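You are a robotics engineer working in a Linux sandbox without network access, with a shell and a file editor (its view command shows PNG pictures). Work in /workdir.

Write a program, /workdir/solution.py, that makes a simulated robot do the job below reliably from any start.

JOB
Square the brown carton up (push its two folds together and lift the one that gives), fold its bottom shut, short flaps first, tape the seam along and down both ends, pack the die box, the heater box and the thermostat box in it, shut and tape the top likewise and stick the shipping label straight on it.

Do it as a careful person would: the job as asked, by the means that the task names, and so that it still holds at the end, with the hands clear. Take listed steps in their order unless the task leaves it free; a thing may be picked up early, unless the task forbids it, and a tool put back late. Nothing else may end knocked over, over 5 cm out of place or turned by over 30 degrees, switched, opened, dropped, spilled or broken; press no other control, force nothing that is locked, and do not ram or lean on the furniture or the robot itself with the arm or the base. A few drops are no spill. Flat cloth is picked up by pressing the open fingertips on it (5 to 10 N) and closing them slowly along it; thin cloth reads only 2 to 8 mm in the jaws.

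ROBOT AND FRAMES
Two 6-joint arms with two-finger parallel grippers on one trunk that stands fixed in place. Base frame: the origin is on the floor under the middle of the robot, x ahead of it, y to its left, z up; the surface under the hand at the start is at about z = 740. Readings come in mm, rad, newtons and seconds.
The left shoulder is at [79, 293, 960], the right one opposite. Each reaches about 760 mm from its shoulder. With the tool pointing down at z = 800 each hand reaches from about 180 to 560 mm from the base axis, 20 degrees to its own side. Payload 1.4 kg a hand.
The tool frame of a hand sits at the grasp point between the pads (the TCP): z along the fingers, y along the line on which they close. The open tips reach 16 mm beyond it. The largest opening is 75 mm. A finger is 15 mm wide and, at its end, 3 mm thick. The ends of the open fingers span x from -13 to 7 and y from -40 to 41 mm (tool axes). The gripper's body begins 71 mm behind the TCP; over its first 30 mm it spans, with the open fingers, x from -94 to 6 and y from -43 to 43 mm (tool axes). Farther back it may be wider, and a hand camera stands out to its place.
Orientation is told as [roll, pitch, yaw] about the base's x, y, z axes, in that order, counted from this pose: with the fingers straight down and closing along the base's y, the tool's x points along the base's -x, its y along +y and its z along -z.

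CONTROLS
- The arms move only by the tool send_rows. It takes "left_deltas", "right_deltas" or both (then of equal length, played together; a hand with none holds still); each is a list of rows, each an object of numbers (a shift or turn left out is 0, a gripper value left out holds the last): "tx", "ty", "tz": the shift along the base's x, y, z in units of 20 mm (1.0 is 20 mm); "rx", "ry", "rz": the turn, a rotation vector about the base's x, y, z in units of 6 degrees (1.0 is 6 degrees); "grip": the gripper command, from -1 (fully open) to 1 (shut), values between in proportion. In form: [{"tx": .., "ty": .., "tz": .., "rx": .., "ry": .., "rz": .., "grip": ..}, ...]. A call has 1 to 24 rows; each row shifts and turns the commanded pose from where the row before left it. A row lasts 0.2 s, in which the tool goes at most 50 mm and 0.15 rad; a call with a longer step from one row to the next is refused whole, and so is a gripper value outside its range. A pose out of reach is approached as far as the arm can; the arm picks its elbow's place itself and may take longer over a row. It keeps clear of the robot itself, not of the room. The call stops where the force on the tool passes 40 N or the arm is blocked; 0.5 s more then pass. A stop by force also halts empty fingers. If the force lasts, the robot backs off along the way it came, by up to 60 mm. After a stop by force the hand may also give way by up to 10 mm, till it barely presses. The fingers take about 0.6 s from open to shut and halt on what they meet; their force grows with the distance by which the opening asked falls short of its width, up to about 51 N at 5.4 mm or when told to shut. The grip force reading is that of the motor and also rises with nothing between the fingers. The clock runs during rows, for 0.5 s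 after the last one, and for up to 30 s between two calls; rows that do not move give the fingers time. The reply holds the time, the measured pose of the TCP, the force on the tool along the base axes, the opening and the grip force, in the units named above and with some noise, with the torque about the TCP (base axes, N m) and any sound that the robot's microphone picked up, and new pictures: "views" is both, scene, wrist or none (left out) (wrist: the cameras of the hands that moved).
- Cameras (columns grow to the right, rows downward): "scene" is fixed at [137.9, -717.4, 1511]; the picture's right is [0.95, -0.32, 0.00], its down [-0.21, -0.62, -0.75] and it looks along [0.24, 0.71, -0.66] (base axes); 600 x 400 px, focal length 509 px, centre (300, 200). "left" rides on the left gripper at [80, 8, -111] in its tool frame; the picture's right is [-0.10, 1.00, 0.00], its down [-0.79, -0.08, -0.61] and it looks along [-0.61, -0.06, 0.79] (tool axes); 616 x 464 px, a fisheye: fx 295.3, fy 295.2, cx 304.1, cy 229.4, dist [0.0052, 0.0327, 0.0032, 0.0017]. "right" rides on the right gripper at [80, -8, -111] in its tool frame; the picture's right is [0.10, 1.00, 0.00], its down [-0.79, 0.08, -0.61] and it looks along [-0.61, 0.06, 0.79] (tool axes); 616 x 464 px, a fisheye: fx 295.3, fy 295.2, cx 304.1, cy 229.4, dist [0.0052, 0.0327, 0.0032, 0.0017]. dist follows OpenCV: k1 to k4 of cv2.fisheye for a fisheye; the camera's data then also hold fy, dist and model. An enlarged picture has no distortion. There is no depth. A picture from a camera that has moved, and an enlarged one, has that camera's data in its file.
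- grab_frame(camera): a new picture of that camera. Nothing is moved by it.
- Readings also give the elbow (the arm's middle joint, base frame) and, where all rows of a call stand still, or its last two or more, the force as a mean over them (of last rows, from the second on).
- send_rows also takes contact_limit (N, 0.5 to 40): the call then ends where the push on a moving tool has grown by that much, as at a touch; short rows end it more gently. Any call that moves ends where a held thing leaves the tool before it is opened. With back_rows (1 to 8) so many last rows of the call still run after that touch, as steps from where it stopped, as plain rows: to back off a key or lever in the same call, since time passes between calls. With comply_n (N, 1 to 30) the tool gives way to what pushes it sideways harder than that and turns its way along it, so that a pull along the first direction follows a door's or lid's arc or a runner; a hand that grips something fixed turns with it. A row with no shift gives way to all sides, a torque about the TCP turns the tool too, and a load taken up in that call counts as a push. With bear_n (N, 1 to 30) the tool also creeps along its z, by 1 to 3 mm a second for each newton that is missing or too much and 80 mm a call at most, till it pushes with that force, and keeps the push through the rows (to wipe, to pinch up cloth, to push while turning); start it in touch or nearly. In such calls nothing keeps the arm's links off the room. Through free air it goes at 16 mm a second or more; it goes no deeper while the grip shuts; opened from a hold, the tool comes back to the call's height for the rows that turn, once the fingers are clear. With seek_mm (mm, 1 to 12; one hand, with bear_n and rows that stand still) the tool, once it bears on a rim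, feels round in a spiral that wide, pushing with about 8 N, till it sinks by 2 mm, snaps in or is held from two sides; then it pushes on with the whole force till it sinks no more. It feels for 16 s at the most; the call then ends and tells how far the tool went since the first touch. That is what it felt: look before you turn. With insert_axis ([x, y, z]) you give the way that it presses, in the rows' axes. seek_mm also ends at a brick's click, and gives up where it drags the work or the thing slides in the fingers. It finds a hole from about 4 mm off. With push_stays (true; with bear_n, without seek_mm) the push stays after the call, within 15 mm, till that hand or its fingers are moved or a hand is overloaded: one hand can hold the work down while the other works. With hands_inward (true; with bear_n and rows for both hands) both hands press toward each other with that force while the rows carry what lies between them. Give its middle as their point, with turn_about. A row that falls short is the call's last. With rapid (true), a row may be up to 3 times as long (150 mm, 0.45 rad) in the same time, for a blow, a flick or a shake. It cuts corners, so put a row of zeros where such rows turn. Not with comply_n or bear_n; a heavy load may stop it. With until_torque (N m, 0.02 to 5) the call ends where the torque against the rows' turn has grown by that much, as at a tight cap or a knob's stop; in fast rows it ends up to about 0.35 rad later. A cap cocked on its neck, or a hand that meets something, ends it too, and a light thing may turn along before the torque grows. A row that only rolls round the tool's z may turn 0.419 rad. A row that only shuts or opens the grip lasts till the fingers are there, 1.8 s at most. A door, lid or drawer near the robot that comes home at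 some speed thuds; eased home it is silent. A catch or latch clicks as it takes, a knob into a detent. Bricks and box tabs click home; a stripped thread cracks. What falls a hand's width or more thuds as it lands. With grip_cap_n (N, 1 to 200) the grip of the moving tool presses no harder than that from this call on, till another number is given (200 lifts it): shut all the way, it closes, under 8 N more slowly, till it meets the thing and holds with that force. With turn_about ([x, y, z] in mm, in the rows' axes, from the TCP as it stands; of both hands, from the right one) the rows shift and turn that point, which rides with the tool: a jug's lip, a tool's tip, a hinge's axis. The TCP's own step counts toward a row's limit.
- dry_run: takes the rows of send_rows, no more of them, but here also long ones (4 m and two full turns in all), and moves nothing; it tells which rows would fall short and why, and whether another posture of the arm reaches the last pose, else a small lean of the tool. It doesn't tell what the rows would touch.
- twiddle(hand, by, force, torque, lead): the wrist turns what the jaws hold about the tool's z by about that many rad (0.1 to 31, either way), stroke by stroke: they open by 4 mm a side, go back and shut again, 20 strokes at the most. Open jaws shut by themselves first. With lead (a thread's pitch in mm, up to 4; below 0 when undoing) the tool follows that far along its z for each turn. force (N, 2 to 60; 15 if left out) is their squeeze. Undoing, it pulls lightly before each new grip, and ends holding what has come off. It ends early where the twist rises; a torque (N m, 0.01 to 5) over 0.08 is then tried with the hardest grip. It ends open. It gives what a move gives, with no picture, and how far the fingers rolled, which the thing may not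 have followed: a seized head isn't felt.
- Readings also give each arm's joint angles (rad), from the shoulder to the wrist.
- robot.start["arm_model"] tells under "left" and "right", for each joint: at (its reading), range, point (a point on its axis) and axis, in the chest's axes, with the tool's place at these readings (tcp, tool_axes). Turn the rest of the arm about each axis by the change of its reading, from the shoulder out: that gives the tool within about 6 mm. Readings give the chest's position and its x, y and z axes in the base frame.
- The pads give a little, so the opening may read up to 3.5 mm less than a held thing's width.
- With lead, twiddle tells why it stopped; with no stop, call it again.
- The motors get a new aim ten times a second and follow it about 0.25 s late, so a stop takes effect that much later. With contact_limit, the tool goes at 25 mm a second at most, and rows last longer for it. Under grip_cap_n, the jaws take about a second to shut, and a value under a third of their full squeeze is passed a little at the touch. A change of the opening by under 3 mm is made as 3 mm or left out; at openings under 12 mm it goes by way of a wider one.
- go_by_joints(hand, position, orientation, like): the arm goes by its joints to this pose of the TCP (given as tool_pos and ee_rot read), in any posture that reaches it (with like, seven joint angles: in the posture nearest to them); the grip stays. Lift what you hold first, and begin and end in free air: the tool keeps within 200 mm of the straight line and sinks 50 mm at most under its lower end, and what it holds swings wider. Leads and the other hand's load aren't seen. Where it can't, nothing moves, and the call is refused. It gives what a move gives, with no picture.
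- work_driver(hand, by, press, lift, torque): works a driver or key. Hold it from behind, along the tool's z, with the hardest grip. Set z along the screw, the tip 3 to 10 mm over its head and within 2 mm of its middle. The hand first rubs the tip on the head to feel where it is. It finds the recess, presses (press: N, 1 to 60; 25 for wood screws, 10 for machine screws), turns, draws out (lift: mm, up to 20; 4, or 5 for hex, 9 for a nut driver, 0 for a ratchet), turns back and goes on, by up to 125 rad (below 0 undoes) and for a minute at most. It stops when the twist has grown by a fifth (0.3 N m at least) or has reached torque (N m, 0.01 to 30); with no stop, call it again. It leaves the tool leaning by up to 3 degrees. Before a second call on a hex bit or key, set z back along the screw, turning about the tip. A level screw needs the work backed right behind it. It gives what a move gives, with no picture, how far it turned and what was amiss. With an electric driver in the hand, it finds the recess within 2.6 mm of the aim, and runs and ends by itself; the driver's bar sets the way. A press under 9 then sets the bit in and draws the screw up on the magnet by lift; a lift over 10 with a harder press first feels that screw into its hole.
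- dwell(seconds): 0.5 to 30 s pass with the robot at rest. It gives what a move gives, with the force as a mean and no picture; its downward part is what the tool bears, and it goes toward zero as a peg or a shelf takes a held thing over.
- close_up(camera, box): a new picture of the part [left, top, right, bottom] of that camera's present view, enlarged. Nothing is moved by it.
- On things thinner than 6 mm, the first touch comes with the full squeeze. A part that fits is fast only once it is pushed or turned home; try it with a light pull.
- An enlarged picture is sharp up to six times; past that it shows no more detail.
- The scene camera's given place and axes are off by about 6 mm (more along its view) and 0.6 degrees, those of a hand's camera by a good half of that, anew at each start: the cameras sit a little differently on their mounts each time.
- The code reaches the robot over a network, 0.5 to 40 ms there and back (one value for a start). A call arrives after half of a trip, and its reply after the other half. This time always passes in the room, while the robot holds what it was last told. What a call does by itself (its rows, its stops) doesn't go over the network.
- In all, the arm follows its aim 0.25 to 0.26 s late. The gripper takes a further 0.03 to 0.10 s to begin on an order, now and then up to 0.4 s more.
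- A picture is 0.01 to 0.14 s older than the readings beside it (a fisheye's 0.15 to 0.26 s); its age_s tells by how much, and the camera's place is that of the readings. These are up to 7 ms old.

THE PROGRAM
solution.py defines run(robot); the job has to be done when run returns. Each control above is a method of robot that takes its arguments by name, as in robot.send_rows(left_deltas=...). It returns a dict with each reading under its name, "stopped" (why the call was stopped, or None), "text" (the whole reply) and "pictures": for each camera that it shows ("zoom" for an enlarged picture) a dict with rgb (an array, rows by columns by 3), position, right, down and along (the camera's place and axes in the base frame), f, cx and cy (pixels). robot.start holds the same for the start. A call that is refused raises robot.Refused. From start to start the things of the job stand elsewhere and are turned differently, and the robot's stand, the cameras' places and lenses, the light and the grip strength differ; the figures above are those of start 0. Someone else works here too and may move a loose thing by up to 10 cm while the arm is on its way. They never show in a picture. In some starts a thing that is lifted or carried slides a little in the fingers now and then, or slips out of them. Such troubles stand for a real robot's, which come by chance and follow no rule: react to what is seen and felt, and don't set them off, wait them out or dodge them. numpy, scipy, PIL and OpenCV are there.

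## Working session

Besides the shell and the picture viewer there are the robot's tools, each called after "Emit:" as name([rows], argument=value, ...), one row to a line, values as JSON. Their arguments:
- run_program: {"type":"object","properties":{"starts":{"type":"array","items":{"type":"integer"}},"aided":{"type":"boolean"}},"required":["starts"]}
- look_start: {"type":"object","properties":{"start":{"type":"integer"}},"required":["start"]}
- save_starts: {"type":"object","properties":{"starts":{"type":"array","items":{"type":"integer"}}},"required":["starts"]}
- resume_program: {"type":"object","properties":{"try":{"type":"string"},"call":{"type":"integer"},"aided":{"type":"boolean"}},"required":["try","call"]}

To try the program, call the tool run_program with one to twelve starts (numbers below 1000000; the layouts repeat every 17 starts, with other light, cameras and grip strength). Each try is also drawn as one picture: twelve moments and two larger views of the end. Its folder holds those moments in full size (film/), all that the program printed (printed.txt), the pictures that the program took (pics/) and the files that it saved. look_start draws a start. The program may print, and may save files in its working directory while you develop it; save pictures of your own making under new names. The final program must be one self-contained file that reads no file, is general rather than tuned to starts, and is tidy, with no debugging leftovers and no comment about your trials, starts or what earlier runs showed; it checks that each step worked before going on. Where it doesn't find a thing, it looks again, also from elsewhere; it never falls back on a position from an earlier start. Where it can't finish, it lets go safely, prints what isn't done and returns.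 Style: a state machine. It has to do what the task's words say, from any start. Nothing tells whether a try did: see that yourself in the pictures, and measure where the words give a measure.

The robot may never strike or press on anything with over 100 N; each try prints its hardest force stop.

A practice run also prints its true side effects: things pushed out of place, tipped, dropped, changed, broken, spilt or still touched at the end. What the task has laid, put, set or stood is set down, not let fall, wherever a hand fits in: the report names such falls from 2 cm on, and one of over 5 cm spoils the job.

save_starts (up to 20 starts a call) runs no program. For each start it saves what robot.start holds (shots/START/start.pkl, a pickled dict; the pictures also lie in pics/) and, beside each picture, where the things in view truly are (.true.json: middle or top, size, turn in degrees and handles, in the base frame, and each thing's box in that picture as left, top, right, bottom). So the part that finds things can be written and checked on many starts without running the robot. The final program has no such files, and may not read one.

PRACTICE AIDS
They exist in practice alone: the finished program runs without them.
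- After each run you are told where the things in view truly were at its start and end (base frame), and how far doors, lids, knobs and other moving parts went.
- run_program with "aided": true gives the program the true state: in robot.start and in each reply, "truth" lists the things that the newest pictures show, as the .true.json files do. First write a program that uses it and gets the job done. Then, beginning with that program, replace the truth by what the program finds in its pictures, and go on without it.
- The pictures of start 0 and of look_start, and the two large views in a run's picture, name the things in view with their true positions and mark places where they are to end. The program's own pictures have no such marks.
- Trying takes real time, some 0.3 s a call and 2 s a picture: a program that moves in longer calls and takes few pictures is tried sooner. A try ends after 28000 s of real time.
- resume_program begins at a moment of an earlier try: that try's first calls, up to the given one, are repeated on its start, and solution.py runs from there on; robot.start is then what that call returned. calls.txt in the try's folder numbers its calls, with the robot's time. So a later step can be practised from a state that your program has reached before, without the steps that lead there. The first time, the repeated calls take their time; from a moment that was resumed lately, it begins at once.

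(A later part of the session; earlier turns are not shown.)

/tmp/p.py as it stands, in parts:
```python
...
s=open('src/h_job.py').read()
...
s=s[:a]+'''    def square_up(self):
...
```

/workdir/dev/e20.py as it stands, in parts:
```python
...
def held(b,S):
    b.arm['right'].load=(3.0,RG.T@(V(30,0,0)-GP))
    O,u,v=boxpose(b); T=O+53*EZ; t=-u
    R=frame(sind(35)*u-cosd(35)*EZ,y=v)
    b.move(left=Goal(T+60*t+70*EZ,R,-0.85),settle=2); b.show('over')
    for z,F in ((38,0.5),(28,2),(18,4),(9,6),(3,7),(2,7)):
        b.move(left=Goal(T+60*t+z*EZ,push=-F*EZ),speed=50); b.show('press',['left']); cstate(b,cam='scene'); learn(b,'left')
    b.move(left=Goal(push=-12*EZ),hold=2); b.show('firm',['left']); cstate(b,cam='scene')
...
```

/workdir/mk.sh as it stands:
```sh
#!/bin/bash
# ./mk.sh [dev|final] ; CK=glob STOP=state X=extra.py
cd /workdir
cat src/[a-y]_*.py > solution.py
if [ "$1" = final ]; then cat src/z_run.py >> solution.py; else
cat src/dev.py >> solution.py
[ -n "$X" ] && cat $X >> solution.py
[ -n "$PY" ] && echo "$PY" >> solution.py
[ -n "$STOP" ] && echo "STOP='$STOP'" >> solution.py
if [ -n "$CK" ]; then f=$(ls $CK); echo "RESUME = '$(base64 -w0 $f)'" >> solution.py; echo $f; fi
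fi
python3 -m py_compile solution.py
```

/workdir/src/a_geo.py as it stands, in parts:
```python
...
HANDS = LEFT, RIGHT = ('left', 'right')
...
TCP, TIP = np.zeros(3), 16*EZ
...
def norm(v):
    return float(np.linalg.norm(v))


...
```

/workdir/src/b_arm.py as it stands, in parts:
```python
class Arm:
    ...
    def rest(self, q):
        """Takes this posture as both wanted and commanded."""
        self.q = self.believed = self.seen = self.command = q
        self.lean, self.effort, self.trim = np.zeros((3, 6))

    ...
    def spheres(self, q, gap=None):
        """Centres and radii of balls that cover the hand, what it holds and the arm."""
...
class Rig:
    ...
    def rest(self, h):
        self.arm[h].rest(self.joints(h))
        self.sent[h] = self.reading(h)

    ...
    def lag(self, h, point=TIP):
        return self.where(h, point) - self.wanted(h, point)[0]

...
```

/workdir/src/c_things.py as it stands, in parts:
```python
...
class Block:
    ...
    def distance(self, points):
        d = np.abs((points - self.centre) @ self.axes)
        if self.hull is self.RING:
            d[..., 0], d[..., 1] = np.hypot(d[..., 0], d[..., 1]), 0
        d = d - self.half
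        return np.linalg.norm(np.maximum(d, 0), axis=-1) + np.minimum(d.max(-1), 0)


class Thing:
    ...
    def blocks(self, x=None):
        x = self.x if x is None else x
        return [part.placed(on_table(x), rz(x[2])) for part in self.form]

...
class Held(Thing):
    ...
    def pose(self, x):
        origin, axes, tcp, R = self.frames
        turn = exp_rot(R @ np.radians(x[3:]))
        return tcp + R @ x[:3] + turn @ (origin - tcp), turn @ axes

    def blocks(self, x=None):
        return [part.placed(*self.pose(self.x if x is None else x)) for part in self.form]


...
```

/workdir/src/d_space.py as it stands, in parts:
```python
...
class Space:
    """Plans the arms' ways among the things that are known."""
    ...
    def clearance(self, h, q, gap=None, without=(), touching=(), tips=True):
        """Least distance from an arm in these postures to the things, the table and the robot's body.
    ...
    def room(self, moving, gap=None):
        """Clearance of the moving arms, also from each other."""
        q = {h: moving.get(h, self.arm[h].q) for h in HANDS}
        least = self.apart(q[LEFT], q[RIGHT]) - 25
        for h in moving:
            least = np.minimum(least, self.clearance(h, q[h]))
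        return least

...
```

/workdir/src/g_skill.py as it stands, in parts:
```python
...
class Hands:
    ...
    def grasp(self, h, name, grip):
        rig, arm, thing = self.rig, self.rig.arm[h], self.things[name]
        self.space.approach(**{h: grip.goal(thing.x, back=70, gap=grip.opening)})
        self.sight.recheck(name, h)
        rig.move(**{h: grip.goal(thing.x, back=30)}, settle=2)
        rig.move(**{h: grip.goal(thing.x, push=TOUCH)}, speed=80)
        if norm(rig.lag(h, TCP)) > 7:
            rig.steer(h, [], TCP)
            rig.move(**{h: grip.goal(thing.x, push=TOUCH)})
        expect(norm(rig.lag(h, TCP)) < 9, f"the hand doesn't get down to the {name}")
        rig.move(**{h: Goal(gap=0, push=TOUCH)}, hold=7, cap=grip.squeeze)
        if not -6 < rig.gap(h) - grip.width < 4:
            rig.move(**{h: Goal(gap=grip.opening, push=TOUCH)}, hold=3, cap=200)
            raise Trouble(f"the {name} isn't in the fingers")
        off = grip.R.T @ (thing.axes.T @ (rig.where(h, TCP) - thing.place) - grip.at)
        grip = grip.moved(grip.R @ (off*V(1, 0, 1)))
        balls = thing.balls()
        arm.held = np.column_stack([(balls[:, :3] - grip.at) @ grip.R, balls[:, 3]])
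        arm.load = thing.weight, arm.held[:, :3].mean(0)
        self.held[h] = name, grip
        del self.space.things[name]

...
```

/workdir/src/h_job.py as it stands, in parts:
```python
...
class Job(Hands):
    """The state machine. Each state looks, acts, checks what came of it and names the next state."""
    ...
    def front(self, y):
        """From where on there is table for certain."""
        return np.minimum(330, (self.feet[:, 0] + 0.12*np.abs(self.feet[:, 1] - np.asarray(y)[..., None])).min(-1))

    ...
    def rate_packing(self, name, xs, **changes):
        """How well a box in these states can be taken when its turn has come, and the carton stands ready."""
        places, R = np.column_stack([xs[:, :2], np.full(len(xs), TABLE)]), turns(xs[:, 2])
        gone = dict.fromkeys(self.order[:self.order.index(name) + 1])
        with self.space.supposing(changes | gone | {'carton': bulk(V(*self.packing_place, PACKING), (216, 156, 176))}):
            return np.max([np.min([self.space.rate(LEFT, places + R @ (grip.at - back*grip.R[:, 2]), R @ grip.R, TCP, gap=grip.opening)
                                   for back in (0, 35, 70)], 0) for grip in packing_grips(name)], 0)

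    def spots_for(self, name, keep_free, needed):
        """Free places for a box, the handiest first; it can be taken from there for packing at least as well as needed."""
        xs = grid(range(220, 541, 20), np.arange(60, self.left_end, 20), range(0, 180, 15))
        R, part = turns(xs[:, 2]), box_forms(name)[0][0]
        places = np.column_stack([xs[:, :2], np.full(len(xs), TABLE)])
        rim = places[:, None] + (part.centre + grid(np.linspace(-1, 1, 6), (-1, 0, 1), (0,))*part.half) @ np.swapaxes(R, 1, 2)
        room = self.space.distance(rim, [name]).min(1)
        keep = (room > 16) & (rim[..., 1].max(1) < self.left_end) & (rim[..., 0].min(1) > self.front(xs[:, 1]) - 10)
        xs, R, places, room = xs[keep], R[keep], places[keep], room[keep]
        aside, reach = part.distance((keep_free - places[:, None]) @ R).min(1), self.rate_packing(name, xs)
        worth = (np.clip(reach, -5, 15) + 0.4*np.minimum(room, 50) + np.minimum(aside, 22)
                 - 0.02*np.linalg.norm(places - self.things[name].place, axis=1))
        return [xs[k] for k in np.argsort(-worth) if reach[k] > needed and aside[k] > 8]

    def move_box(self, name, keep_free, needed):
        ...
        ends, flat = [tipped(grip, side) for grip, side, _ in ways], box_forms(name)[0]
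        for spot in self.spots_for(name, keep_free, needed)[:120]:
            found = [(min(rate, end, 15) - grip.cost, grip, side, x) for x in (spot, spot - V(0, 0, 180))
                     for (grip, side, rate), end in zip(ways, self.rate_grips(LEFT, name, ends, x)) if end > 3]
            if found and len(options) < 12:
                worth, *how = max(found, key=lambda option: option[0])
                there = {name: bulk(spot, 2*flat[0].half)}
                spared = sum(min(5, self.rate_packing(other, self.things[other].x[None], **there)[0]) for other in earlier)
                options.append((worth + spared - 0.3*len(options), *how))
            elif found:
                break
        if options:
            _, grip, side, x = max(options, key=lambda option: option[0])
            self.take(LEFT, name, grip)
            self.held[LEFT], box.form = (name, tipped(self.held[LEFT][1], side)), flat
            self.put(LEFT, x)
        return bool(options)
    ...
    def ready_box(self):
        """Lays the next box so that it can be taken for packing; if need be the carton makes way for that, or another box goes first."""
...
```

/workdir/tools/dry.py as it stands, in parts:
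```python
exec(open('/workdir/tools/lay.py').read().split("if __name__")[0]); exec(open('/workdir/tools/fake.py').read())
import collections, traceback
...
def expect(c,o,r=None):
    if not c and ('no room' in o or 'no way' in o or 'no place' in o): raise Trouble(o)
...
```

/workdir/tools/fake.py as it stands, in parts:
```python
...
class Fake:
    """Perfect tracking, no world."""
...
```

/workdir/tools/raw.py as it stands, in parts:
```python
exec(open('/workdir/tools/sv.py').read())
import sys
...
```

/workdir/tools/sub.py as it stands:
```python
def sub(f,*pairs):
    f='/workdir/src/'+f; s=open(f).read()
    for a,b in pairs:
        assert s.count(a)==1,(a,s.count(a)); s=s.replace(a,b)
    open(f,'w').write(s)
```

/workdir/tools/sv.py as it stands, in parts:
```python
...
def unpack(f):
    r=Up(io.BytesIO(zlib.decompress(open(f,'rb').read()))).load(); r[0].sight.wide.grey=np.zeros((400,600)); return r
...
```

```bash
cd /workdir && cat src/d_space.py; sed -n 1,125p src/h_job.py
```

```text
# ---------------------------------------------------------------- free space

class Space:
    """Plans the arms' ways among the things that are known."""

    def __init__(self, rig):
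        self.rig, self.arm, self.things = rig, rig.arm, {}
        chest = V(*rig.now['chest position'])
        self.body = [Block(chest - 390*EZ, (392, 1100, 600)), Block(chest - 260*EZ, (216, 1000, 600))]
        self.room_parts = [Block((500, 0, TABLE - 200), (2000, 3000, 400))]
        self.random = np.random.default_rng(0)

    @contextlib.contextmanager
    def supposing(self, changes):
        """For a while other things stand in for the named ones; None takes one away."""
        before = self.things
        self.things = {name: thing for name, thing in (before | changes).items() if thing}
        try:
            yield
        finally:
            self.things = before

    def blocks(self, without=()):
        return [block for name, thing in self.things.items() if name not in without for block in thing.blocks()]

    def distance(self, points, without=()):
        """From each point to the nearest thing."""
        return np.min([block.distance(points) for block in self.blocks(without)], 0)

    def clearance(self, h, q, gap=None, without=(), touching=(), tips=True):
        """Least distance from an arm in these postures to the things, the table and the robot's body.

        The things without are left out; those that it is touching don't count for the fingers, nor does anything for loose tips."""
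        centres, radii = self.arm[h].spheres(q, gap)
        body = [Block(block.centre, 2*(block.half + self.rig.berth)) for block in self.body]
        parts = [(body, slice(7 - Arm.LINKS)), (self.blocks([*without, *touching]) + self.room_parts, slice(0 if tips else Arm.TIPS, None)),
                 ([block for name in touching for block in self.things[name].blocks()], slice(Arm.FINGERS, None))]
        return np.min([(block.distance(centres[..., balls, :]) - radii[balls]).min(-1) for blocks, balls in parts for block in blocks], 0)

    def apart(self, left, right, gaps=(None, None)):
        """Least distance between the arms in these postures."""
        (a, ra), (b, rb) = self.arm[LEFT].spheres(left, gaps[0]), self.arm[RIGHT].spheres(right, gaps[1])
        square = dot(a, a)[..., :, None] + dot(b, b)[..., None, :] - 2*a @ np.swapaxes(b, -1, -2)
        return (np.sqrt(np.maximum(square, 0)) - ra[:, None] - rb).min((-1, -2))

    def room(self, moving, gap=None):
        """Clearance of the moving arms, also from each other."""
        q = {h: moving.get(h, self.arm[h].q) for h in HANDS}
        least = self.apart(q[LEFT], q[RIGHT]) - 25
        for h in moving:
            least = np.minimum(least, self.clearance(h, q[h]))
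        return least

    def free(self, start, end, need):
        """Is the straight way by the joints clear? Near its ends less room will do."""
        n = 2 + int(max(np.abs(end[h] - start[h]).max() for h in end)/0.05)
        s = np.linspace(0, 1, n)
        room = self.room({h: start[h] + s[:, None]*(end[h] - start[h]) for h in end})
        steps = np.arange(n)
        return bool((room >= np.minimum(need, np.minimum(room[0] + 3*steps, room[-1] + 3*steps[::-1]) - 2)).all())

    def route(self, h, end):
        """Postures that lead one arm to a posture."""
        arm = self.arm[h]
        start = arm.q
        lifted = np.array([arm.solve(p + up*EZ, R)[0] for p, R in map(arm.pose, (start, end)) for up in (50, 100, 160, 230)])
        for need in (25, 12):
            if self.free({h: start}, {h: end}, need):
                return [end]
            share = self.random.uniform(size=(600, 1))
            vias = start + share*(end - start) + self.random.normal(size=(600, 6))*0.35*self.random.uniform(0.3, 1.5, (600, 1))
            vias = np.vstack([lifted, sorted(vias, key=lambda q: norm(q - start) + norm(q - end))])
            vias = vias[arm.margin(vias) > 10]
            first, second = [], []
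            for via in vias[self.room({h: vias}) > need + 10][:80]:
                there, onward = self.free({h: start}, {h: via}, need), self.free({h: via}, {h: end}, need)
                if there and onward:
                    return [via, end]
                first += [via]*there
                second += [via]*onward
            pairs = sorted(((a, b) for a in first[:12] for b in second[:12]), key=lambda pair: norm(pair[0] - pair[1]))
            for a, b in pairs[:40]:
                if self.free({h: a}, {h: b}, need):
                    return [a, b, end]
        return None

    def travel(self, gaps={}, **ends):
        """Takes the named arms to these postures: together if that is clear, else one by one."""
        ends = {h: q for h, q in ends.items() if np.abs(q - self.arm[h].q).max() > 0.005 or h in gaps}
        if ends and self.free({h: self.arm[h].q for h in ends}, ends, 25):
            return self.rig.move(**{h: Goal(q=q, gap=gaps.get(h)) for h, q in ends.items()})
        while ends:
            for h in ends:
                way = self.route(h, ends[h]) if self.room({h: ends[h]}) > -15 else None
                if way is not None:
                    self.rig.move(**{h: [Goal(q=q, gap=gaps.get(h)) for q in way]})
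                    del ends[h]
                    break
            else:
                raise Trouble(f"no free way for the {' or '.join(ends)} arm")

    def rate(self, h, at, R, point=TIP, **how):
        """How well poses are reached: the lesser of the joints' margin (degrees) and the clearance (mm)."""
        q, margin = self.arm[h].solve(at - R @ point, R)
        return np.minimum(margin, self.clearance(h, q, **how) + 5)

    def approach(self, **goals):
        """Takes the named hands to goals in free air; the jaws shut on the way, but open only there."""
        gaps = {h: goal.gap for h, goal in goals.items() if goal.gap is not None}
        wider = {h: Goal(gap=gaps.pop(h)) for h in list(gaps) if gaps[h] > self.arm[h].gap + 3}
        self.travel(gaps, **{h: self.posture(h, goal.at, goal.R, goal.point) for h, goal in goals.items()})
        if wider:
            self.rig.move(**wider, hold=1)

    def posture(self, h, at, R, point=TIP):
        q, margin = self.arm[h].solve(at - R @ point, R)
        if margin < -5:
            raise Trouble(f'out of reach for the {h} arm')
        return q

    def hiding(self, h, q, eye, points):
        """The share of these points that an arm hides from a camera."""
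        centres, radii = self.arm[h].spheres(q)
        sight, offset = unit(points - eye), centres - eye
        along = offset @ sight.T
        hit = (dot(offset, offset)[..., None] - along**2 < (radii[:, None] + 8)**2) & (along < np.linalg.norm(points - eye, axis=1))
        return hit.any(-2).mean(-1)

    def make_way(self, eye, points, hands=HANDS, berth=0):
        """Takes the arms out of a camera's sight of these points, and at least a berth away from them."""
        ends = {}
        for h in hands:
            arm = self.arm[h]
            turns = (0, 20) if h == LEFT else (-100, -80, -60, -40, -20, 0, 20)
            q = np.radians([(turn, lift, bend, np.clip(pitch - lift - bend, -70, 70), 90, 0) for turn in turns
                            for lift in (-40, -20, 0, 20) for bend in (60, 80, 100, 120) for pitch in (120, 160)])
            q[:, 5] = np.clip(arm.q[5], -0.8, 0.8)
            q = np.vstack([arm.q, q])
            near = np.linalg.norm((arm.spheres(q)[0] - points.mean(0))*FLAT, axis=-1).min(1) < berth
            cost = np.abs(q - arm.q).max(1) + 12*self.hiding(h, q, eye, points) + 10*near
            ends[h] = q[np.argmin(cost + 20*((self.room({h: q}) < 30) | (arm.margin(q) < 8)))]
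        self.travel(**ends)
# ---------------------------------------------------------------- the job

def tilted(degrees):
    """Tool axes with x along x and the fingers down, but pointing along x by so much."""
    return frame(V(sind(degrees), 0, -cosd(degrees)), x=EX)


def jaws(along, pitch, side, swivel):
    """Tool axes for pinching a sheet that runs along a level way but dips by pitch; the hand may swivel in the sheet's plane."""
    return frame(cosd(pitch)*along - sind(pitch)*EZ, x=side*cross(EZ, along)) @ rot(EY, swivel)


def squaring_axes(x, h, slant):
    """Tool axes of shut fingers that slant along the flat carton. The left hand leans back from what lies beyond, as far as the trunk lets it."""
    pitch = (h == LEFT)*np.clip((x[0] - 185*cosd(x[2]) - 325)/2, 0, 18)
    return rz(x[2]) @ rot(EY, slant) @ rz(90) @ rot(EY, -pitch) @ DOWN


def box_grips(box):
    length, width, height = 2*box.form[0].half
    grips = []
    for turn in (0, 180) + (90, 270)*int(length < 70):
        across = length if turn % 180 else width
        for tilt, shift, extra in grid((15, 0, -18, -35, -50), (0, -20, 20) if length > 70 else (0,), (24, 14)):
            grips.append(Grip(rz(turn) @ V(shift, 0, height - 4), rz(turn) @ tilted(tilt), across, min(75, across + extra),
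                              14, 0.05*abs(tilt) + 0.1*abs(shift) + 0.5*(24 - min(extra, 75 - across))))
    return grips


def packing_grips(name):
    _, length, width, height = BOXES[name]
    return [Grip(rz(turn) @ V(12*(length > 70), 0, height - 1), rz(turn) @ tilted(15), width, width + extra, 14, 0.5*(24 - extra))
            for turn in (0, 180) for extra in (23, 14)]


def handle_grips(form):
    """Grips on the gun's handle from the side that is up, with the hand clear of the rest of the gun."""
    handle, width = form[0], 32 if gun_roll(form) % 180 else 22
    grips = [Grip(handle.centre + (25 - back)*handle.axes[:, 0] - 4*EZ, rot(EY, -pitch) @ rz(turn) @ DOWN, width, width + 30, 200,
                  0.1*abs(pitch - 5) + 0.15*back + 0.02*turn) for pitch, turn, back in grid(range(-55, 51, 15), (0, 180), (0, 25, 50))]
    hand, need = Arm.hand_balls(width), 6 if gun_roll(form) else 2
    return [grip for grip in grips if min((part.distance(grip.at + hand[:, :3] @ grip.R.T) - hand[:, 3]).min() for part in form[1:]) > need]


def gun_turned(x, dx, dy, yaw):
    """The gun's state after a shift, and a turn about its roll to this heading."""
    return V(*(V(x[0] + dx, x[1] + dy, 0) + (rz(x[2]) - rz(yaw)) @ GUN[1].centre)[:2], yaw)


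TAPING_GRIP = Grip(V(-62, -19, 25), tilted(33), 20, 52, 200)
TIPPING = {0: (0, 0, 0), 90: (38, 15, 0), 180: (252, 3, 270), 270: (322, 4, 0)}
ROLLER = V(141, -50, 29)
SHORT_FOLD = ((-2, 58, 0, 4), (20, 55, 20, 4), (41, 43, 45, 4), (52, 22, 70, 4), (53, 2, 90, 4), (52, -11, 90, 4))
LONG_FOLD = ((-4, 58, 0, 7), (8, 58, 15, 7), (20, 55, 25, 7), (32, 48, 35, 7), (41, 41, 45, 7), (47, 31, 53, 7), (52, 19, 64, 7),
             (53, 4, 90, 6), (53, 2, 90, 9))
PACKING = -137
HAND_RIM = np.vstack([grid(np.linspace(-94, 6, 6), (-43, 43), (-71,)), grid((-94, -44, 6), (-26, 26), (-58,)), grid((-33, 6), (-10, 10), (-22,))])
LANES = {'die box': (1, 42, 44, 16), 'heater box': (1, 40, -21, 2), 'thermostat box': (-1, 65, 3, 7)}


class Job(Hands):
    """The state machine. Each state looks, acts, checks what came of it and names the next state."""

    TRIES = collections.defaultdict(lambda: 7, square_up=14, ready_gun=14, return_gun=14)
    REMEDIES = {'pack': 'find_box', 'ready_box': 'find_box', 'tape_end': 'ready_gun'}
    STEPS = ('square the carton up', 'fold the bottom shut', 'tape the bottom', 'pack the boxes', 'shut the top', 'tape the top',
             'stick the label on straight')

    def __init__(self, rig):
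        super().__init__(rig)
        self.visits, self.troubled = collections.Counter(), False
        self.gun, self.gun_moved = self.things['tape gun'], False
        self.folded = self.taped = 0
        self.fold_height, self.label_hold, self.order, self.done = 6.8, (1, 0), list(LANES), set()

    def step(self, state):
        if self.troubled:
            self.recover()
        return getattr(self, state)()

    def run(self, state='survey'):
        while state != 'end':
            stage = state, self.carton.form.lower_shut, self.folded, self.taped, len(self.packed)
            self.tries = self.visits[stage] = self.visits[stage] + 1
            if self.tries > self.TRIES[state]:
                state = {'return_gun': 'withdraw', 'withdraw': 'end'}.get(state, 'return_gun')
                continue
            try:
                state = self.step(state)
            except Trouble as why:
                print(f"{state.replace('_', ' ')}: {why}")
                state, self.troubled = why.remedy or self.REMEDIES.get(state, state), True
        left = [step for step in self.STEPS if step not in self.done] + ['put the tape gun back']*self.gun_moved
        print('Not done: ' + ', '.join(left) if left else 'The job is done.')

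    def recover(self):
        """Frees the hands, so that a state can begin anew."""
        self.back_off()
        for h, (name, _) in list(self.held.items()):
            self.things[name].forms = fallen_forms(name)
            self.put(h, self.things[name].x)
        self.troubled = False

    def survey(self):
        self.sight.survey()
        self.measure_table()
        return 'ready_gun'

    def measure_table(self):
        """The table reaches at least as far as what stands on it; the room's wall may be right beside that."""
        feet = np.vstack([self.things[name].corners() for name in (*BOXES, 'label feeder')] + [self.carton.place - 70*EX])
        self.feet, self.left_end = feet, max(340, feet[:, 1].max())
        self.space.room_parts.append(Block((500, self.left_end + 290, 1000), (2000, 400, 2000)))

    def front(self, y):
        """From where on there is table for certain."""
        return np.minimum(330, (self.feet[:, 0] + 0.12*np.abs(self.feet[:, 1] - np.asarray(y)[..., None])).min(-1))

    def best_grip(self, h, name, grips, *states):
        rate = np.min([self.rate_grips(h, name, grips, x) for x in states], 0)
        worth = np.minimum(rate, 15) - [grip.cost for grip in grips] - 100*(rate < 3)
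        return grips[np.argmax(worth)], worth.max()

    def drag(self, h, name, spots, grips):
        """Presses the shut fingers on one of these spots of a thing, and slides it toward where one of these grips fits."""
```

```bash
cd /workdir && cat tools/sv.py | cut -c1-200 | head -40; echo ----; cat tools/fake.py | cut -c1-200 | head -50; echo ---; head -30 tools/gundry.py | cut -c1-220; grep -n "===\|TROUBLE" runs/102_start22/log.txt | sed -n '/find_box/,$p' | cut -c1-150 | head -30
```

```text
# exec this; then job,view=shot('runs/064_start7',k); draw(view,blocks,out)
import glob, json, os
from PIL import Image
exec(''.join(open(f).read() for f in sorted(glob.glob('/workdir/src/[a-y]_*.py')))+open('/workdir/src/dev.py').read())
ROBOT=None
def pic(f):
    d=json.load(open(f[:-4]+'.json')); d['rgb']=np.array(Image.open(f).convert('RGB')); return d
def unpack(f):
    r=Up(io.BytesIO(zlib.decompress(open(f,'rb').read()))).load(); r[0].sight.wide.grey=np.zeros((400,600)); return r
def files(d): return [f for f in sorted(glob.glob(d+'/pics/*.png')) if not os.path.basename(f).startswith('000')]
def shot(d,k):
    job,cam,kw=unpack(f'{d}/sv_{k:03d}.pkl'); F=files(d); n=len(glob.glob(d+'/sv_*.pkl')); f=F[len(F)-n+k-1]
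    return job,Sight0.view(job.sight,cam,pic(f),**kw)
def draw(view,blocks,out=None,paint=None):
    im=np.clip(view.rgb*170,0,255) if paint is None else np.dstack([np.clip(view.paint(paint),0,1)*255]*3)
    im=(im*(0.55+0.45*view.whole[...,None])).astype(np.uint8).copy()
    o=view.outline(blocks) if blocks else None
    if o is not None:
        a,b,sh,n,p=o; uv=view.project(np.vstack([k.corners() for k in blocks])); at=uv[a]+sh[:,None]*(uv[b]-uv[a])
        off,clear,sight=view.edges(at,n,p,5)
        for q,f,c,s in zip(at,off,clear,sight): cv2.circle(im,(round(q[0]),round(q[1])),1,(0,255,0) if c>0.3 and abs(f)<2.5 else (255,0,0) if s else (0,120,255),-1)
    if out: Image.fromarray(im).save(out)
    return im
def sheet(ims,out='/tmp/m.png',cols=3,w=520):
    ims=[cv2.resize(i,(w,w*2//3),interpolation=cv2.INTER_AREA) for i in ims]; ims+=[0*ims[0]]*(-len(ims)%cols)
    Image.fromarray(np.vstack([np.hstack(ims[i:i+cols]) for i in range(0,len(ims),cols)])).save(out)
def log(*a): pass
----
import pickle, numpy as np
from scipy.spatial.transform import Rotation as Rot
class Fake:
    """Perfect tracking, no world."""
    class Refused(Exception): pass
    def __init__(s,n):
        s.start=pickle.load(open(f'/workdir/shots/{n}/start.pkl','rb')); s.now=dict(s.start); s.t=0; s.calls=0
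    def send_rows(s,left_deltas=None,right_deltas=None,**kw):
        n=dict(s.now); s.calls+=1
        for h,rows in (('left',left_deltas),('right',right_deltas)):
            if not rows: continue
            assert len(rows)<=24
            p=np.array(n[h+'_tool_pos'],float); R=Rot.from_euler('xyz',n[h+'_ee_rot'])
            for r in rows:
                d=20*np.array([r.get(k,0) for k in ('tx','ty','tz')]); w=np.radians(6)*np.array([r.get(k,0) for k in ('rx','ry','rz')])
                assert np.linalg.norm(d)<=50 and np.linalg.norm(w)<=0.15
                p=p+d; R=Rot.from_rotvec(w)*R
                if 'grip' in r: n[h+'_finger_gap']=37.5*(1-r['grip'])
            n[h+'_tool_pos']=p; n[h+'_ee_rot']=R.as_euler('xyz'); k=len(rows)
        n['clock']+=0.2*k+0.5; n['text']=''; n['stopped']=None; s.now=n; return n
    def dwell(s,seconds): s.now['clock']+=seconds; s.now['text']=''; return s.now
    def grab_frame(s,camera): return dict(s.now,text='',pictures=s.start['pictures'])
    def close_up(s,camera,box): return dict(s.now,text='',pictures={'zoom':s.start['pictures'][camera]})
---
exec(open('/workdir/tools/dry.py').read().split("if __name__=='__main__':")[0])
def case(a):
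    s,x,roll=a; J=make(s); rig=J.rig; rig.worst=rig.near=99; st='ready_gun'
    while st=='ready_gun': st=J.ready_gun()
    J.choose_places(); c=J.carton; c.form=Form(False,False,(85,85,48,48)); c.x[:4]=*J.bench,-45,90; J.folded=4; J.stand_aside(*HANDS)
    J.gun.x=V(*x); J.gun.form=gun_form(roll); o=f'{s} home{J.gun_home.round()} place{J.gun_place.round()} from {x} {roll}:'; st='ready_gun'
    if J.space.distance(J.gun.corners(),['tape gun']).min()<0: return o+' overlap'
    drag=J.drag
    def drag2(*a): J.note+=' DRAG'; return drag(*a)
    J.drag=drag2
    for J.tries in range(1,9):
        rig.worst=99; t0=time.time(); J.note=''
        try: st=J.ready_gun()
        except Trouble as e: o+=f' TROUBLE {e}'; break
        if st!='ready_gun': break
        o+=f'{J.note} {J.gun.x.round()}r{gun_roll(J.gun.form)} m{rig.worst:.0f} {time.time()-t0:.0f}s;'
    return o
if __name__=='__main__':
    r=np.random.default_rng(int(sys.argv[1]))
    C=[(4,(453,-518,98),270),(8,(583,-468,99),270),(13,(657,-450,105),0),(1,(661,-374,96),0),(12,(551,-536,152),180)]*(sys.argv[1]=='0')
    C+=[(int(r.integers(17)),(int(r.uniform(380,680)),int(r.uniform(-580,-330)),int(r.uniform(0,180))),int(r.choice([0,90,180,270,270]))) for _ in range(int(sys.argv[2]))]
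    for o in Pool(2).imap(case,C): print(o.replace('. ',' ').replace('.]',']').replace('  ',' '))
575:=== find_box call 467 t732
587:=== pack call 473 t736
626:=== find_box call 507 t794
632:=== ready_box call 510 t798
643:TROUBLE no free way for the left arm ['ready_box:2186', 'move_box:1901', 'put:1561', 'approach:730', 'travel:719']
644:=== find_box call 519 t816
661:=== ready_box call 531 t829
672:TROUBLE no free way for the left arm ['ready_box:2186', 'move_box:1901', 'put:1561', 'approach:730', 'travel:719']
673:=== find_box call 540 t843
690:=== ready_box call 552 t856
700:TROUBLE no free way for the left arm ['ready_box:2186', 'move_box:1901', 'put:1561', 'approach:730', 'travel:719']
701:=== find_box call 560 t870
```

```bash
cd /workdir && cat > /tmp/t.py <<'EOF'
exec(open('/workdir/tools/sv.py').read()); exec(open('/workdir/tools/fake.py').read())
J,st=unpack('runs/102_start22/ck_0510_ready_box.pkl')
F=Fake(5); F.now=dict(J.rig.now); J.rig.robot=F
for h in HANDS: J.rig.rest(h)
J.sight.recheck=lambda *a,**k:None
J.rig.gap=lambda h: 46 if h==LEFT else 0
for n,t in J.things.items(): print(n,t.x.round())
print(J.bench,J.packing_place,J.left_end,J.order,J.packed, J.rig.berth)
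print('pack rate',J.rate_packing('heater box',J.things['heater box'].x[None]))
tr=Space.travel
def travel(s,gaps={},**ends):
    for h,q in ends.items():
        a=s.arm[h]; print('travel',h,np.degrees(a.q).round(),np.degrees(q).round(),a.pose(q)[0].round(),'room now',s.room({h:a.q}).round(),'end',s.room({h:q}).round(),s.clearance(h,q).round())
    return tr(s,gaps,**ends)
Space.travel=travel
put=Job.put
def p2(s,h,x): print('put',x, s.held[h][1].at, s.held[h][1].R.round(2).tolist()); return put(s,h,x)
Job.put=p2
try: J.ready_box()
except Trouble as e: print(e)
a=J.rig.arm[LEFT]
c,r=a.spheres(a.q)
for n,t in J.space.things.items(): d=np.min([b.distance(c)-r for b in t.blocks()],0); print(n,d.min().round(),d.argmin())
for b in J.space.body+J.space.room_parts: d=b.distance(c)-r; print(d.min().round(),d.argmin(),len(c))
EOF
python /tmp/t.py; grep -n "make_room" runs/102_start22/log.txt | grep "put:\|===" | cut -c1-140 | head -20; grep "heater" runs/102_start22/log.txt | head -8 | cut -c1-140
```

```text
carton [ 378.  -90. -134.   91.   -0.    0.   -0.    0.]
label feeder [ 454.  195. -101.]
tape gun [ 414. -555.   39.]
thermostat box [456.  73.  -4.]
die box [ 361.  277. -105.]
heater box [234. 211.  64.]
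[ 385. -125.] [368.3 -80.7] 340 ['die box', 'heater box', 'thermostat box'] ['die box'] 0
pack rate [-4.1]
travel left [ 20.  20.  59.  40.  91. -46.] [ -5.   8. 136.  45.  74.  58.] [251. 245. 840.] room now 88.0 end 16.0 16.0
put [240. 200.   0.] [16.7 -0.  27.2] [[-0.97, 0.0, -0.26], [0.0, 1.0, 0.0], [0.26, 0.0, -0.97]]
travel left [ -1.  15. 142.  30.  73.  63.] [ 19.  29. 119.  47.  82.  18.] [257. 200. 795.] room now -5.0 end -15.0 -15.0
no free way for the left arm
carton 201.0 41
thermostat box 191.0 10
label feeder 92.0 18
leaflet 421.0 24
tape gun 657.0 41
-5.0 42 65
-78.0 64 65
23.0 41 65
77.0 59 65
40:=== make_room call 33 t61
52:[44] t85 put:1561<move_box:1901<make_room:1915 | l [357 281 786] e[-2.5 0.6 -1 ] r1 F[-3 0 -2] g52
53:[46] t86 put:1562<move_box:1901<make_room:1915 | l [362 280 796] e[2 0.3 1.4] r0 F[-1 -0 -2] g52
54:[46] t86 put:1562<move_box:1901<make_room:1915 | l [362 280 796] e[2 0.3 1.4] r0 F[-1 -0 -2] g52
55:[47] t88 lower:1545<put:1563<move_box:1901<make_room: | l [363 281 784] e[3.4 0.6 0.5] r0 F[ 1 -0 -2] g52
56:[48] t89 lower:1545<put:1563<move_box:1901<make_room: | l [363 280 776] e[2.7 0.4 2.6] r0 F[ 0 -0 2] g52
58:[50] t92 leave:1570<put:1564<move_box:1901<make_room: | l [364 279 847] e[ 4.3 -1 1.8] r1 F[-1 0 -1] g74
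59:=== make_room call 50 t92
   LOCATE heater box x=[234. 211.  64.] err=[-8.3  4.3  0.5]
   LOCATE heater box x=[234. 211.  64.] err=[-8.3  4.2  0.7]
   RECHECK heater box x=[235. 213.  64.] err=[-7.3  6.3  0.9] m1.00 s1.00 n72
   LOCATE heater box x=[236. 211.  63.] err=[-8.9  4.7  0.5]
   RECHECK heater box x=[235. 211.  64.] err=[-9.5  4.9  1.1] m0.61 s1.00 n43
   LOCATE heater box x=[235. 209.  64.] err=[-9.1  4.5 -0.3]
   RECHECK heater box x=[233. 209.  65.] err=[-10.6   3.6   0.6] m0.61 s1.00 n43
```

```bash
cd /workdir && cat > /tmp/e.py <<'EOF'
exec(open('tools/sub.py').read())
sub('h_job.py',
 ("(rim[..., 0].min(1) > self.front(xs[:, 1]) - 10)", "(rim[..., 0].min(1) > np.maximum(210, self.front(xs[:, 1]) - 10))"),
 ("options.append((worth + spared - 0.3*len(options), *how))", "options.append((worth + spared - 0.3*len(options) + self.space.random.uniform(0, min(3, self.tries - 1)), *how))"))
EOF
python /tmp/e.py; python /tmp/t.py | tail -22 | head -12; for r in 102_start30 102_start8 102_start22; do grep -B7 -A3 "TROUBLE.*\(get down\|blocked\)" runs/$r/log.txt | cut -c1-220; echo; done
```

```text
carton [ 378.  -90. -134.   91.   -0.    0.   -0.    0.]
label feeder [ 454.  195. -101.]
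tape gun [ 414. -555.   39.]
thermostat box [456.  73.  -4.]
die box [ 361.  277. -105.]
heater box [234. 211.  64.]
[ 385. -125.] [368.3 -80.7] 340 ['die box', 'heater box', 'thermostat box'] ['die box'] 0
pack rate [-4.1]
travel left [ 20.  20.  59.  40.  91. -46.] [ -5.   8. 136.  45.  74.  58.] [251. 245. 840.] room now 88.0 end 16.0 16.0
put [260. 220. -75.] [16.7 -0.  27.2] [[-0.97, 0.0, -0.26], [0.0, 1.0, 0.0], [0.26, 0.0, -0.97]]
travel left [ -1.  15. 142.  30.  73.  63.] [ 37.  27. 123.  43.  96. -37.] [264. 204. 795.] room now -5.0 end 26.0 26.0
carton 49.0 43
   RECHECK tape gun x=[ 498. -488.   39.] err=[ 1.8 -2.1  0.2] m0.84 s0.55 n120
[446] t822 grasp:1499<take:1518<tape_end:2088 | r [ 450 -554 787] e[ 1 -1.3 -2.9] r0 F[ 1 -2 -0] g52
[447] t823 grasp:1499<take:1518<tape_end:2088 | r [ 446 -549 786] e[-2.8 2.9 -3.8] r1 F[ 2 -3 -1] g52
[448] t824 grasp:1499<take:1518<tape_end:2088 | r [ 451 -553 789] e[ 1.5 -0.8 -0.9] r0 F[ 1 -1 -1] g52
[448] t824 grasp:1499<take:1518<tape_end:2088 | r [ 451 -553 789] e[ 1.5 -0.8 -0.9] r0 F[ 1 -1 -1] g52
[449] t826 grasp:1500<take:1518<tape_end:2088 | r [ 463 -545 773] e[ 1.5 -3.5 8.2] r1 F[-2 0 2] g52
[450] t827 grasp:1503<take:1518<tape_end:2088 | r [ 464 -546 773] e[ 2.1 -4.2 7.7] r1 F[-2 -0 4] g52
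TROUBLE the hand doesn't get down to the tape gun ['tape_end:2088', 'take:1518', 'grasp:1504', 'expect:30']
=== ready_gun call 450 t827
[451] t829 back_off:1586<recover:1687 | l [ 419 -25 1060] e[-0.2 -0.4 -2.1] r0 F[ 2 -2 0] g0 | r [ 429 -575 842] e[ 0.1 0.3 -1.3] r1 F[ 0 1 -2] g52
[452] pic#107 scene C[375,-169,861]y-41t90 fb=38 kb=54 kt=8 lb=88 lw=88 rb=88

   RECHECK tape gun x=[ 514. -561.   27.] err=[-15.5  -4.9   0.5] m0.82 s0.87 n100
[19] t42 grasp:1499<take:1518<move_gun:1783<bring_gun | r [ 456 -609 785] e[-1.8 1.5 -7.7] r0 F[ 3 -4 0] g52
[20] t43 grasp:1499<take:1518<move_gun:1783<bring_gun | r [ 455 -608 786] e[-3.1 2.6 -6.7] r1 F[ 0 1 -1] g52
[21] t44 grasp:1499<take:1518<move_gun:1783<bring_gun | r [ 457 -609 791] e[-0.8 1.5 -2.5] r1 F[-1 0 -1] g52
[21] t44 grasp:1499<take:1518<move_gun:1783<bring_gun | r [ 457 -609 791] e[-0.8 1.5 -2.5] r1 F[-1 0 -1] g52
[22] t45 grasp:1500<take:1518<move_gun:1783<bring_gun | r [ 470 -607 772] e[ 2.4 -0.8 7.1] r1 F[-4 3 0] g52
[23] t46 grasp:1503<take:1518<move_gun:1783<bring_gun | r [ 473 -609 773] e[ 5.4 -3.1 7.6] r2 F[-2 2 2] g52
TROUBLE the hand doesn't get down to the tape gun ['ready_gun:1811', 'bring_gun:1801', 'move_gun:1783', 'take:1518', 'grasp:1504', 'expect:30']
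=== ready_gun call 23 t46
[24] t48 back_off:1586<recover:1687 | l [281 292 972] e[-0.7 1.8 -0 ] r0 F[-0 0 -2] g75 | r [ 451 -620 849] e[ 3 2.2 -2.5] r0 F[ 0 0 -2] g52
[25] pic#12 scene C[412,-149,742]y-93t0

   RECHECK carton x=[ 397. -116.  -47.   90.    0.    0.    0.    0.] err=[-4.7  4.4  0.1] m0.92 s0.42 n244
[263] pic#60 left C[348,-169,861]y-47t90 fb=49 kb=49 lb=87 lw=89 rb=87
   HOLD tape gun [9.3 0.1 0.5][-0.   1.6  0. ] m0.76 s0.75 n29 true y-57.0 t88 | [ 3.8  5.5 10. ] y-56 t88 | [1.2 1.  3.1] y-63 t86
[265] t429 tape_end:2105 | l [358 -75 961] e[-1.3 0.8 -3.4] r0 F[-0 -1 -0] g70 | r [ 486 -220 844] e[-6.3 -1.5 -5 ] r1 F[ 2 -0 -4] g22
[266] TEXT ['stopped in row 2 (right hand): the arm was blocked; the commanded pose is now the measured one']
[266] t430 tape_end:2105 | l [358 -74 960] e[0 0 0] r0 F[ 0 0 -1] g70 | r [ 472 -221 838] e[0 0 0] r0 F[-1 0 -3] g22
[266] t430 tape_end:2105 | l [358 -74 960] e[0 0 0] r0 F[ 0 0 -1] g70 | r [ 472 -221 838] e[0 0 0] r0 F[-1 0 -3] g22
TROUBLE the left and right hand was stopped: stopped in row 2 (right hand): the arm was blocked; the commanded pose is now the measured one ['tape_end:2105', 'move:2375', 'move:379', 'move:2375', 'move:370', 'send:406']
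=== ready_gun call 266 t430
[267] t433 back_off:1586<recover:1687 | l [ 321 -32 1049] e[1.6 0.2 6.8] r1 F[ 1 -1 -1] g70 | r [ 490 -188 1154] e[9.2 2.3 9.7] r3 F[-2 -0 -8] g22
   REALIGN {'right', 'left'}
```

```bash
cd /workdir && cat > /tmp/e.py <<'EOF'
exec(open('tools/sub.py').read())
sub('g_skill.py', ("expect(norm(rig.lag(h, TCP)) < 9, f", "expect(norm(rig.lag(h, TCP)) < 13, f"))
EOF
python /tmp/e.py; cat /tmp/p_gun.py; sed -n 124,225p src/h_job.py; CK='runs/102_start21/ck_0366_ready_gun.pkl' STOP=check_tape X=/tmp/p_gun.py PY="MAXT=4" ./mk.sh
```

```text
def patch(job):
    job.gun=job.things['tape gun']
    if not hasattr(job,'gun_place'): job.gun_place=job.gun.x.copy()
    if job.gun.forms: job.gun.forms=fallen_forms('tape gun')
    def drag(self, h, name, spots, grips):
        """Presses the shut fingers on one of these spots of a thing, and slides it toward where one of these grips fits."""
        rig, thing = self.rig, self.things[name]
        balls, shifts = thing.balls(), []
        for shift in grid(range(-75, 76, 25), range(-75, 76, 25), (0,)):
            way = thing.place + balls[:, :3] @ thing.axes.T + np.linspace(0, 1, 5)[:, None, None]*shift
            room, (x, y, _) = (self.space.distance(way, [name]) - balls[:, 3]).min(1), way[-1].T
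            on_top = (shift[0] >= 0 or x.min() > self.front(y).max()) and (shift[1]*y.mean() <= 0 or np.abs(y).max() < self.left_end)
            if on_top:
                cost = 0.02*norm(shift) - 0.1*min(room[-1], 40) + 4*max(0, min(room[0], 5) - room.min())
                shifts.append((self.best_grip(h, name, grips, thing.x + shift)[1] - cost, shift))
        shift, options = max(shifts, key=lambda option: option[0])[1], []
        axes = np.array([frame(V(tand(a), tand(b), -1), x=toward(c)) for a, b, c in grid(*[range(-45, 46, 15)]*2, range(0, 360, 45))])
        for cost, spot in enumerate(thing.place + spots @ thing.axes.T):
            rates = np.min([self.space.rate(h, spot + way, axes, gap=0, tips=False, **{how: [name]})
                            for way, how in ((50*EZ, 'touching'), (0, 'touching'), (shift, 'without'))], 0)
            options += [(min(rate, 15) - 20*R[2, 2] - cost, rate, spot, R) for rate, R in zip(rates, axes)]
        _, rate, spot, R = max(options, key=lambda option: option[0])
        if rate < 0 or not shift.any():
            return False
        self.space.approach(**{h: Goal(spot + 50*EZ, R, 0)})
        self.sight.recheck(name, h)
        rig.move(**{h: Goal(spot + 15*EZ)}, settle=2)
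        rig.move(**{h: Goal(spot, push=TOUCH)}, speed=50)
        end = spot - self.press(h, -EZ, 7)*EZ + shift
        rig.move(**{h: Goal(end, push=3*unit(shift) - 7*EZ)}, speed=40)
        thing.x = thing.x + shift
        rig.move(**{h: [Goal(end + 5*EZ, push=TOUCH), Goal(end + 50*EZ)]}, speed=100)
        return True

    def gun_room(self, x):
        balls = Thing(GUN).balls()
        return (self.space.distance(on_table(x) + balls[:, :3] @ rz(x[2]).T, ['tape gun']) - balls[:, 3]).min()

    def gun_stand(self):
        """Where the gun lies so that the hand can take it from the front, out of the carton's way."""
        home, grips, options = self.gun.x, handle_grips(GUN), []
        roll = self.gun.blocks()[1].centre
        for dx, dy, yaw in grid((0, -30, 30, -60, -90), (0, -35, -70, 30), (45, 39, 58, 70, 82)):
            x = gun_turned(home, dx, dy, yaw)
            reach = min(*(self.rate_grips(RIGHT, 'tape gun', [TAPING_GRIP], x + off)[0] for off in (V(12, -12, 4), V(-12, 12, -4))),
                        max(0, self.best_grip(RIGHT, 'tape gun', grips, home, x)[1] + 8))
            cost = 0.03*(abs(dx) + abs(dy)) + 0.1*max(0, roll[1] + dy + 470) + 0.2*max(0, self.front(x[1]) + 40 - roll[0] - dx)
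            options.append((min(self.gun_room(x), 25) + min(reach, 18) - cost, x))
        return max(options, key=lambda option: option[0])[1]

    def move_gun(self, x):
        """One step on the gun's way to lying in this state: it is slid into reach, set down so that it tips over toward its
        plate, or carried as near as one grip allows."""
        gun, grips, roll = self.gun, handle_grips(self.gun.form), gun_roll(self.gun.form)
        release, lift, after = TIPPING[roll]
        handle, tipped = gun.form[0], gun_form(release)[0]
        tip = tipped.centre + lift*EZ - tipped.axes @ handle.axes.T @ handle.centre, tipped.axes @ handle.axes.T
        rates, ends = self.rate_grips(RIGHT, 'tape gun', grips, gun.x), [grip.moved(*tip) for grip in grips]
        onward, usable, options = handle_grips(gun_form(after)), set(), []
        for dx, dy, turn in grid((0, -40, 40), (0, 40, -40), sorted(range(-160, 181, 20), key=abs)):
            spot, exact = gun_turned(x, dx, dy, x[2] + turn), not (dx or dy or turn or roll)
            room = min(self.gun_room(spot), self.rate_grips(RIGHT, 'tape gun', onward, spot).max(), 15)
            place = 15 if exact else room - 0.04*(abs(dx) + abs(dy)) - 0.06*abs(turn)
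            for grip, here, there in zip(grips, rates, self.rate_grips(RIGHT, 'tape gun', ends, spot)):
                usable |= {grip} if there > 5 else set()
                options += [(min(here, there, 15) - grip.cost + place, grip, spot)]*int(min(here, there) > 3)
            if exact and options:
                break
        if not options:
            top = gun.form[1].centre*FLAT + gun.form[1].corners()[:, 2].max()*EZ
            expect(usable and self.drag(RIGHT, 'tape gun', top[None], list(usable)), 'no way to take the tape gun')
            self.gun_moved, gun.forms = True, fallen_forms('tape gun')
            return
        _, grip, spot = max(options, key=lambda option: option[0])
        self.take(RIGHT, 'tape gun', grip)
        grip, way = self.held[RIGHT][1].moved(*tip), V(*(spot - gun.x)[:2], wrap(spot[2] - gun.x[2]))
        self.held[RIGHT], self.gun_moved = ('tape gun', grip), True
        if roll:
            gun.form = gun_form(after)
        elif abs(way[2]) < 75 and all(self.gun_room(gun.x + s*way) > 0 for s in (0.25, 0.5, 0.75)):
            self.rig.move(right=[grip.goal(gun.x + s*way, up=25) for s in (0.5, 1)], speed=100, turn=30)
        self.put(RIGHT, spot)

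    def find_gun(self):
        if not self.sight.seek('tape gun'):
            self.gun.forms = fallen_forms('tape gun')
            raise Trouble("can't find the tape gun")

    def bring_gun(self, x):
        """Tells whether the gun lies on its plate in this state; if it doesn't, it is moved."""
        gun = self.gun
        if gun_roll(gun.form) or max(norm(gun.x[:2] - x[:2])/15, abs(wrap(gun.x[2] - x[2]))/7) > max(1, self.tries/4):
            self.move_gun(x)
            return False
        gun.forms = []
        return True

    def ready_gun(self):
        """Lays the gun ready for taping: at first, and after a mishap."""
        self.find_gun()
        if not self.gun_moved:
            self.gun_home, self.gun_place = self.gun.x.copy(), self.gun_stand()
        if not self.bring_gun(self.gun_place):
            return 'ready_gun'
        return 'check_tape' if self.folded else 'make_room'

runs/102_start21/ck_0366_ready_gun.pkl
```

Emit:
resume_program(try="102_start21", call=366, aided=true)

```text
start 21: the program ran to its end; ended at 682 s after 37 calls; force stops 0; side effects: none; picture: runs/107_start21/film.png
truly, at the start (base frame, mm): brown carton middle [420.0, -60.0, 742.0], turned -78.0 degrees; die box middle [342.0, 129.0, 760.0], turned -169.0 degrees; brown carton inside top [377.0, -69.0, 813.0], turned -78.0 degrees; heater box middle [417.0, 369.0, 758.0], turned -17.0 degrees; thermostat box middle [333.0, 237.0, 759.0], turned 17.0 degrees; shipping label middle [516.0, 141.0, 815.0], turned -75.0 degrees; brown carton left bottom flap middle [334.0, -47.0, 748.0], turned to 0.0 degrees (shut 90.0, open 0.0); brown carton front bottom flap middle [336.0, -78.0, 742.0], turned to 0.0 degrees (shut 90.0, open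 0.0); brown carton left wall middle [414.0, -31.0, 748.0], turned to 2.0 degrees (shut 90.0, open 0.0); brown carton back bottom flap middle [364.0, -215.0, 751.0], turned to 0.0 degrees (shut 90.0, open 0.0); brown carton back wall middle [449.0, -197.0, 751.0], turned to 178.0 degrees (shut 90.0, open 0.0); brown carton left top flap middle [495.0, -14.0, 748.0], turned to 0.0 degrees (shut 90.0, open 0.0); brown carton right bottom flap middle [374.0, -243.0, 744.0], turned to -0.0 degrees (shut 90.0, open 0.0); brown carton front top flap middle [505.0, -43.0, 742.0], turned to 0.0 degrees (shut 90.0, open 0.0); brown carton back top flap middle [533.0, -180.0, 751.0], turned to 0.0 degrees (shut 90.0, open 0.0); brown carton right top flap middle [536.0, -210.0, 744.0], turned to -0.0 degrees (shut 90.0, open 0.0)
truly, at the end (base frame, mm): brown carton middle [440.0, -48.0, 861.0], turned 121.0 degrees; die box middle [540.0, 317.0, 760.0], turned -105.0 degrees; brown carton inside top [379.0, -86.0, 906.0], turned 121.0 degrees; heater box middle [417.0, 369.0, 758.0], turned -17.0 degrees; thermostat box middle [337.0, 275.0, 759.0], turned 16.0 degrees; shipping label middle [516.0, 141.0, 815.0], turned -75.0 degrees; red tape gun middle [489.0, -439.0, 769.0], turned 155.0 degrees; brown carton right bottom flap middle [344.0, -28.0, 908.0], turned to 90.0 degrees (shut 90.0, open 0.0); brown carton back bottom flap middle [347.0, -102.0, 912.0], turned to 89.8 degrees (shut 90.0, open 0.0); brown carton front bottom flap middle [410.0, -67.0, 912.0], turned to 90.3 degrees (shut 90.0, open 0.0); brown carton right wall middle [325.0, 2.0, 861.0], turned to 89.0 degrees (shut 90.0, open 0.0); brown carton left wall middle [431.0, -172.0, 861.0], turned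 to 89.0 degrees (shut 90.0, open 0.0); brown carton left bottom flap middle [413.0, -141.0, 908.0], turned to 90.0 degrees (shut 90.0, open 0.0); brown carton left top flap middle [431.0, -172.0, 779.0], turned to -0.0 degrees (shut 90.0, open 0.0); brown carton back wall middle [316.0, -121.0, 861.0], turned to 91.0 degrees (shut 90.0, open 0.0); brown carton right top flap middle [326.0, 3.0, 779.0], turned to 0.0 degrees (shut 90.0, open 0.0)
truly, parts that move: brown carton left bottom flap turns from 90 (shut) to 0 (open) degrees: 0 at the start, 0 to 90 on the way, 90 at the end; brown carton front bottom flap turns from 90 (shut) to 0 (open) degrees: 0 at the start, 0 to 90.3 on the way, 90.3 at the end; brown carton left wall turns from 90 (shut) to 0 (open) degrees: 2 at the start, 2 to 89 on the way, 89 at the end; brown carton back bottom flap turns from 90 (shut) to 0 (open) degrees: 0 at the start, 0 to 89.8 on the way, 89.8 at the end; brown carton back wall turns from 90 (shut) to 0 (open) degrees: 178 at the start, 91 to 178 on the way, 91 at the end; brown carton left top flap turns from 90 (shut) to 0 (open) degrees: 0 at the start, 0 to 0 on the way, -0 at the end; brown carton right bottom flap turns from 90 (shut) to 0 (open) degrees: -0 at the start, -0 to 90 on the way, 90 at the end; brown carton front top flap turns from 90 (shut) to 0 (open) degrees: 0 at the start, 0 to 0 on the way, 0 at the end
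ready gun: the tape gun has moved
ready gun: the tape gun has moved
ready gun: the tape gun has moved
ready gun: the tape gun has moved
Not done: tape the bottom, pack the boxes, shut the top, tape the top, stick the label on straight, put the tape gun back
calls 403 t 682
```

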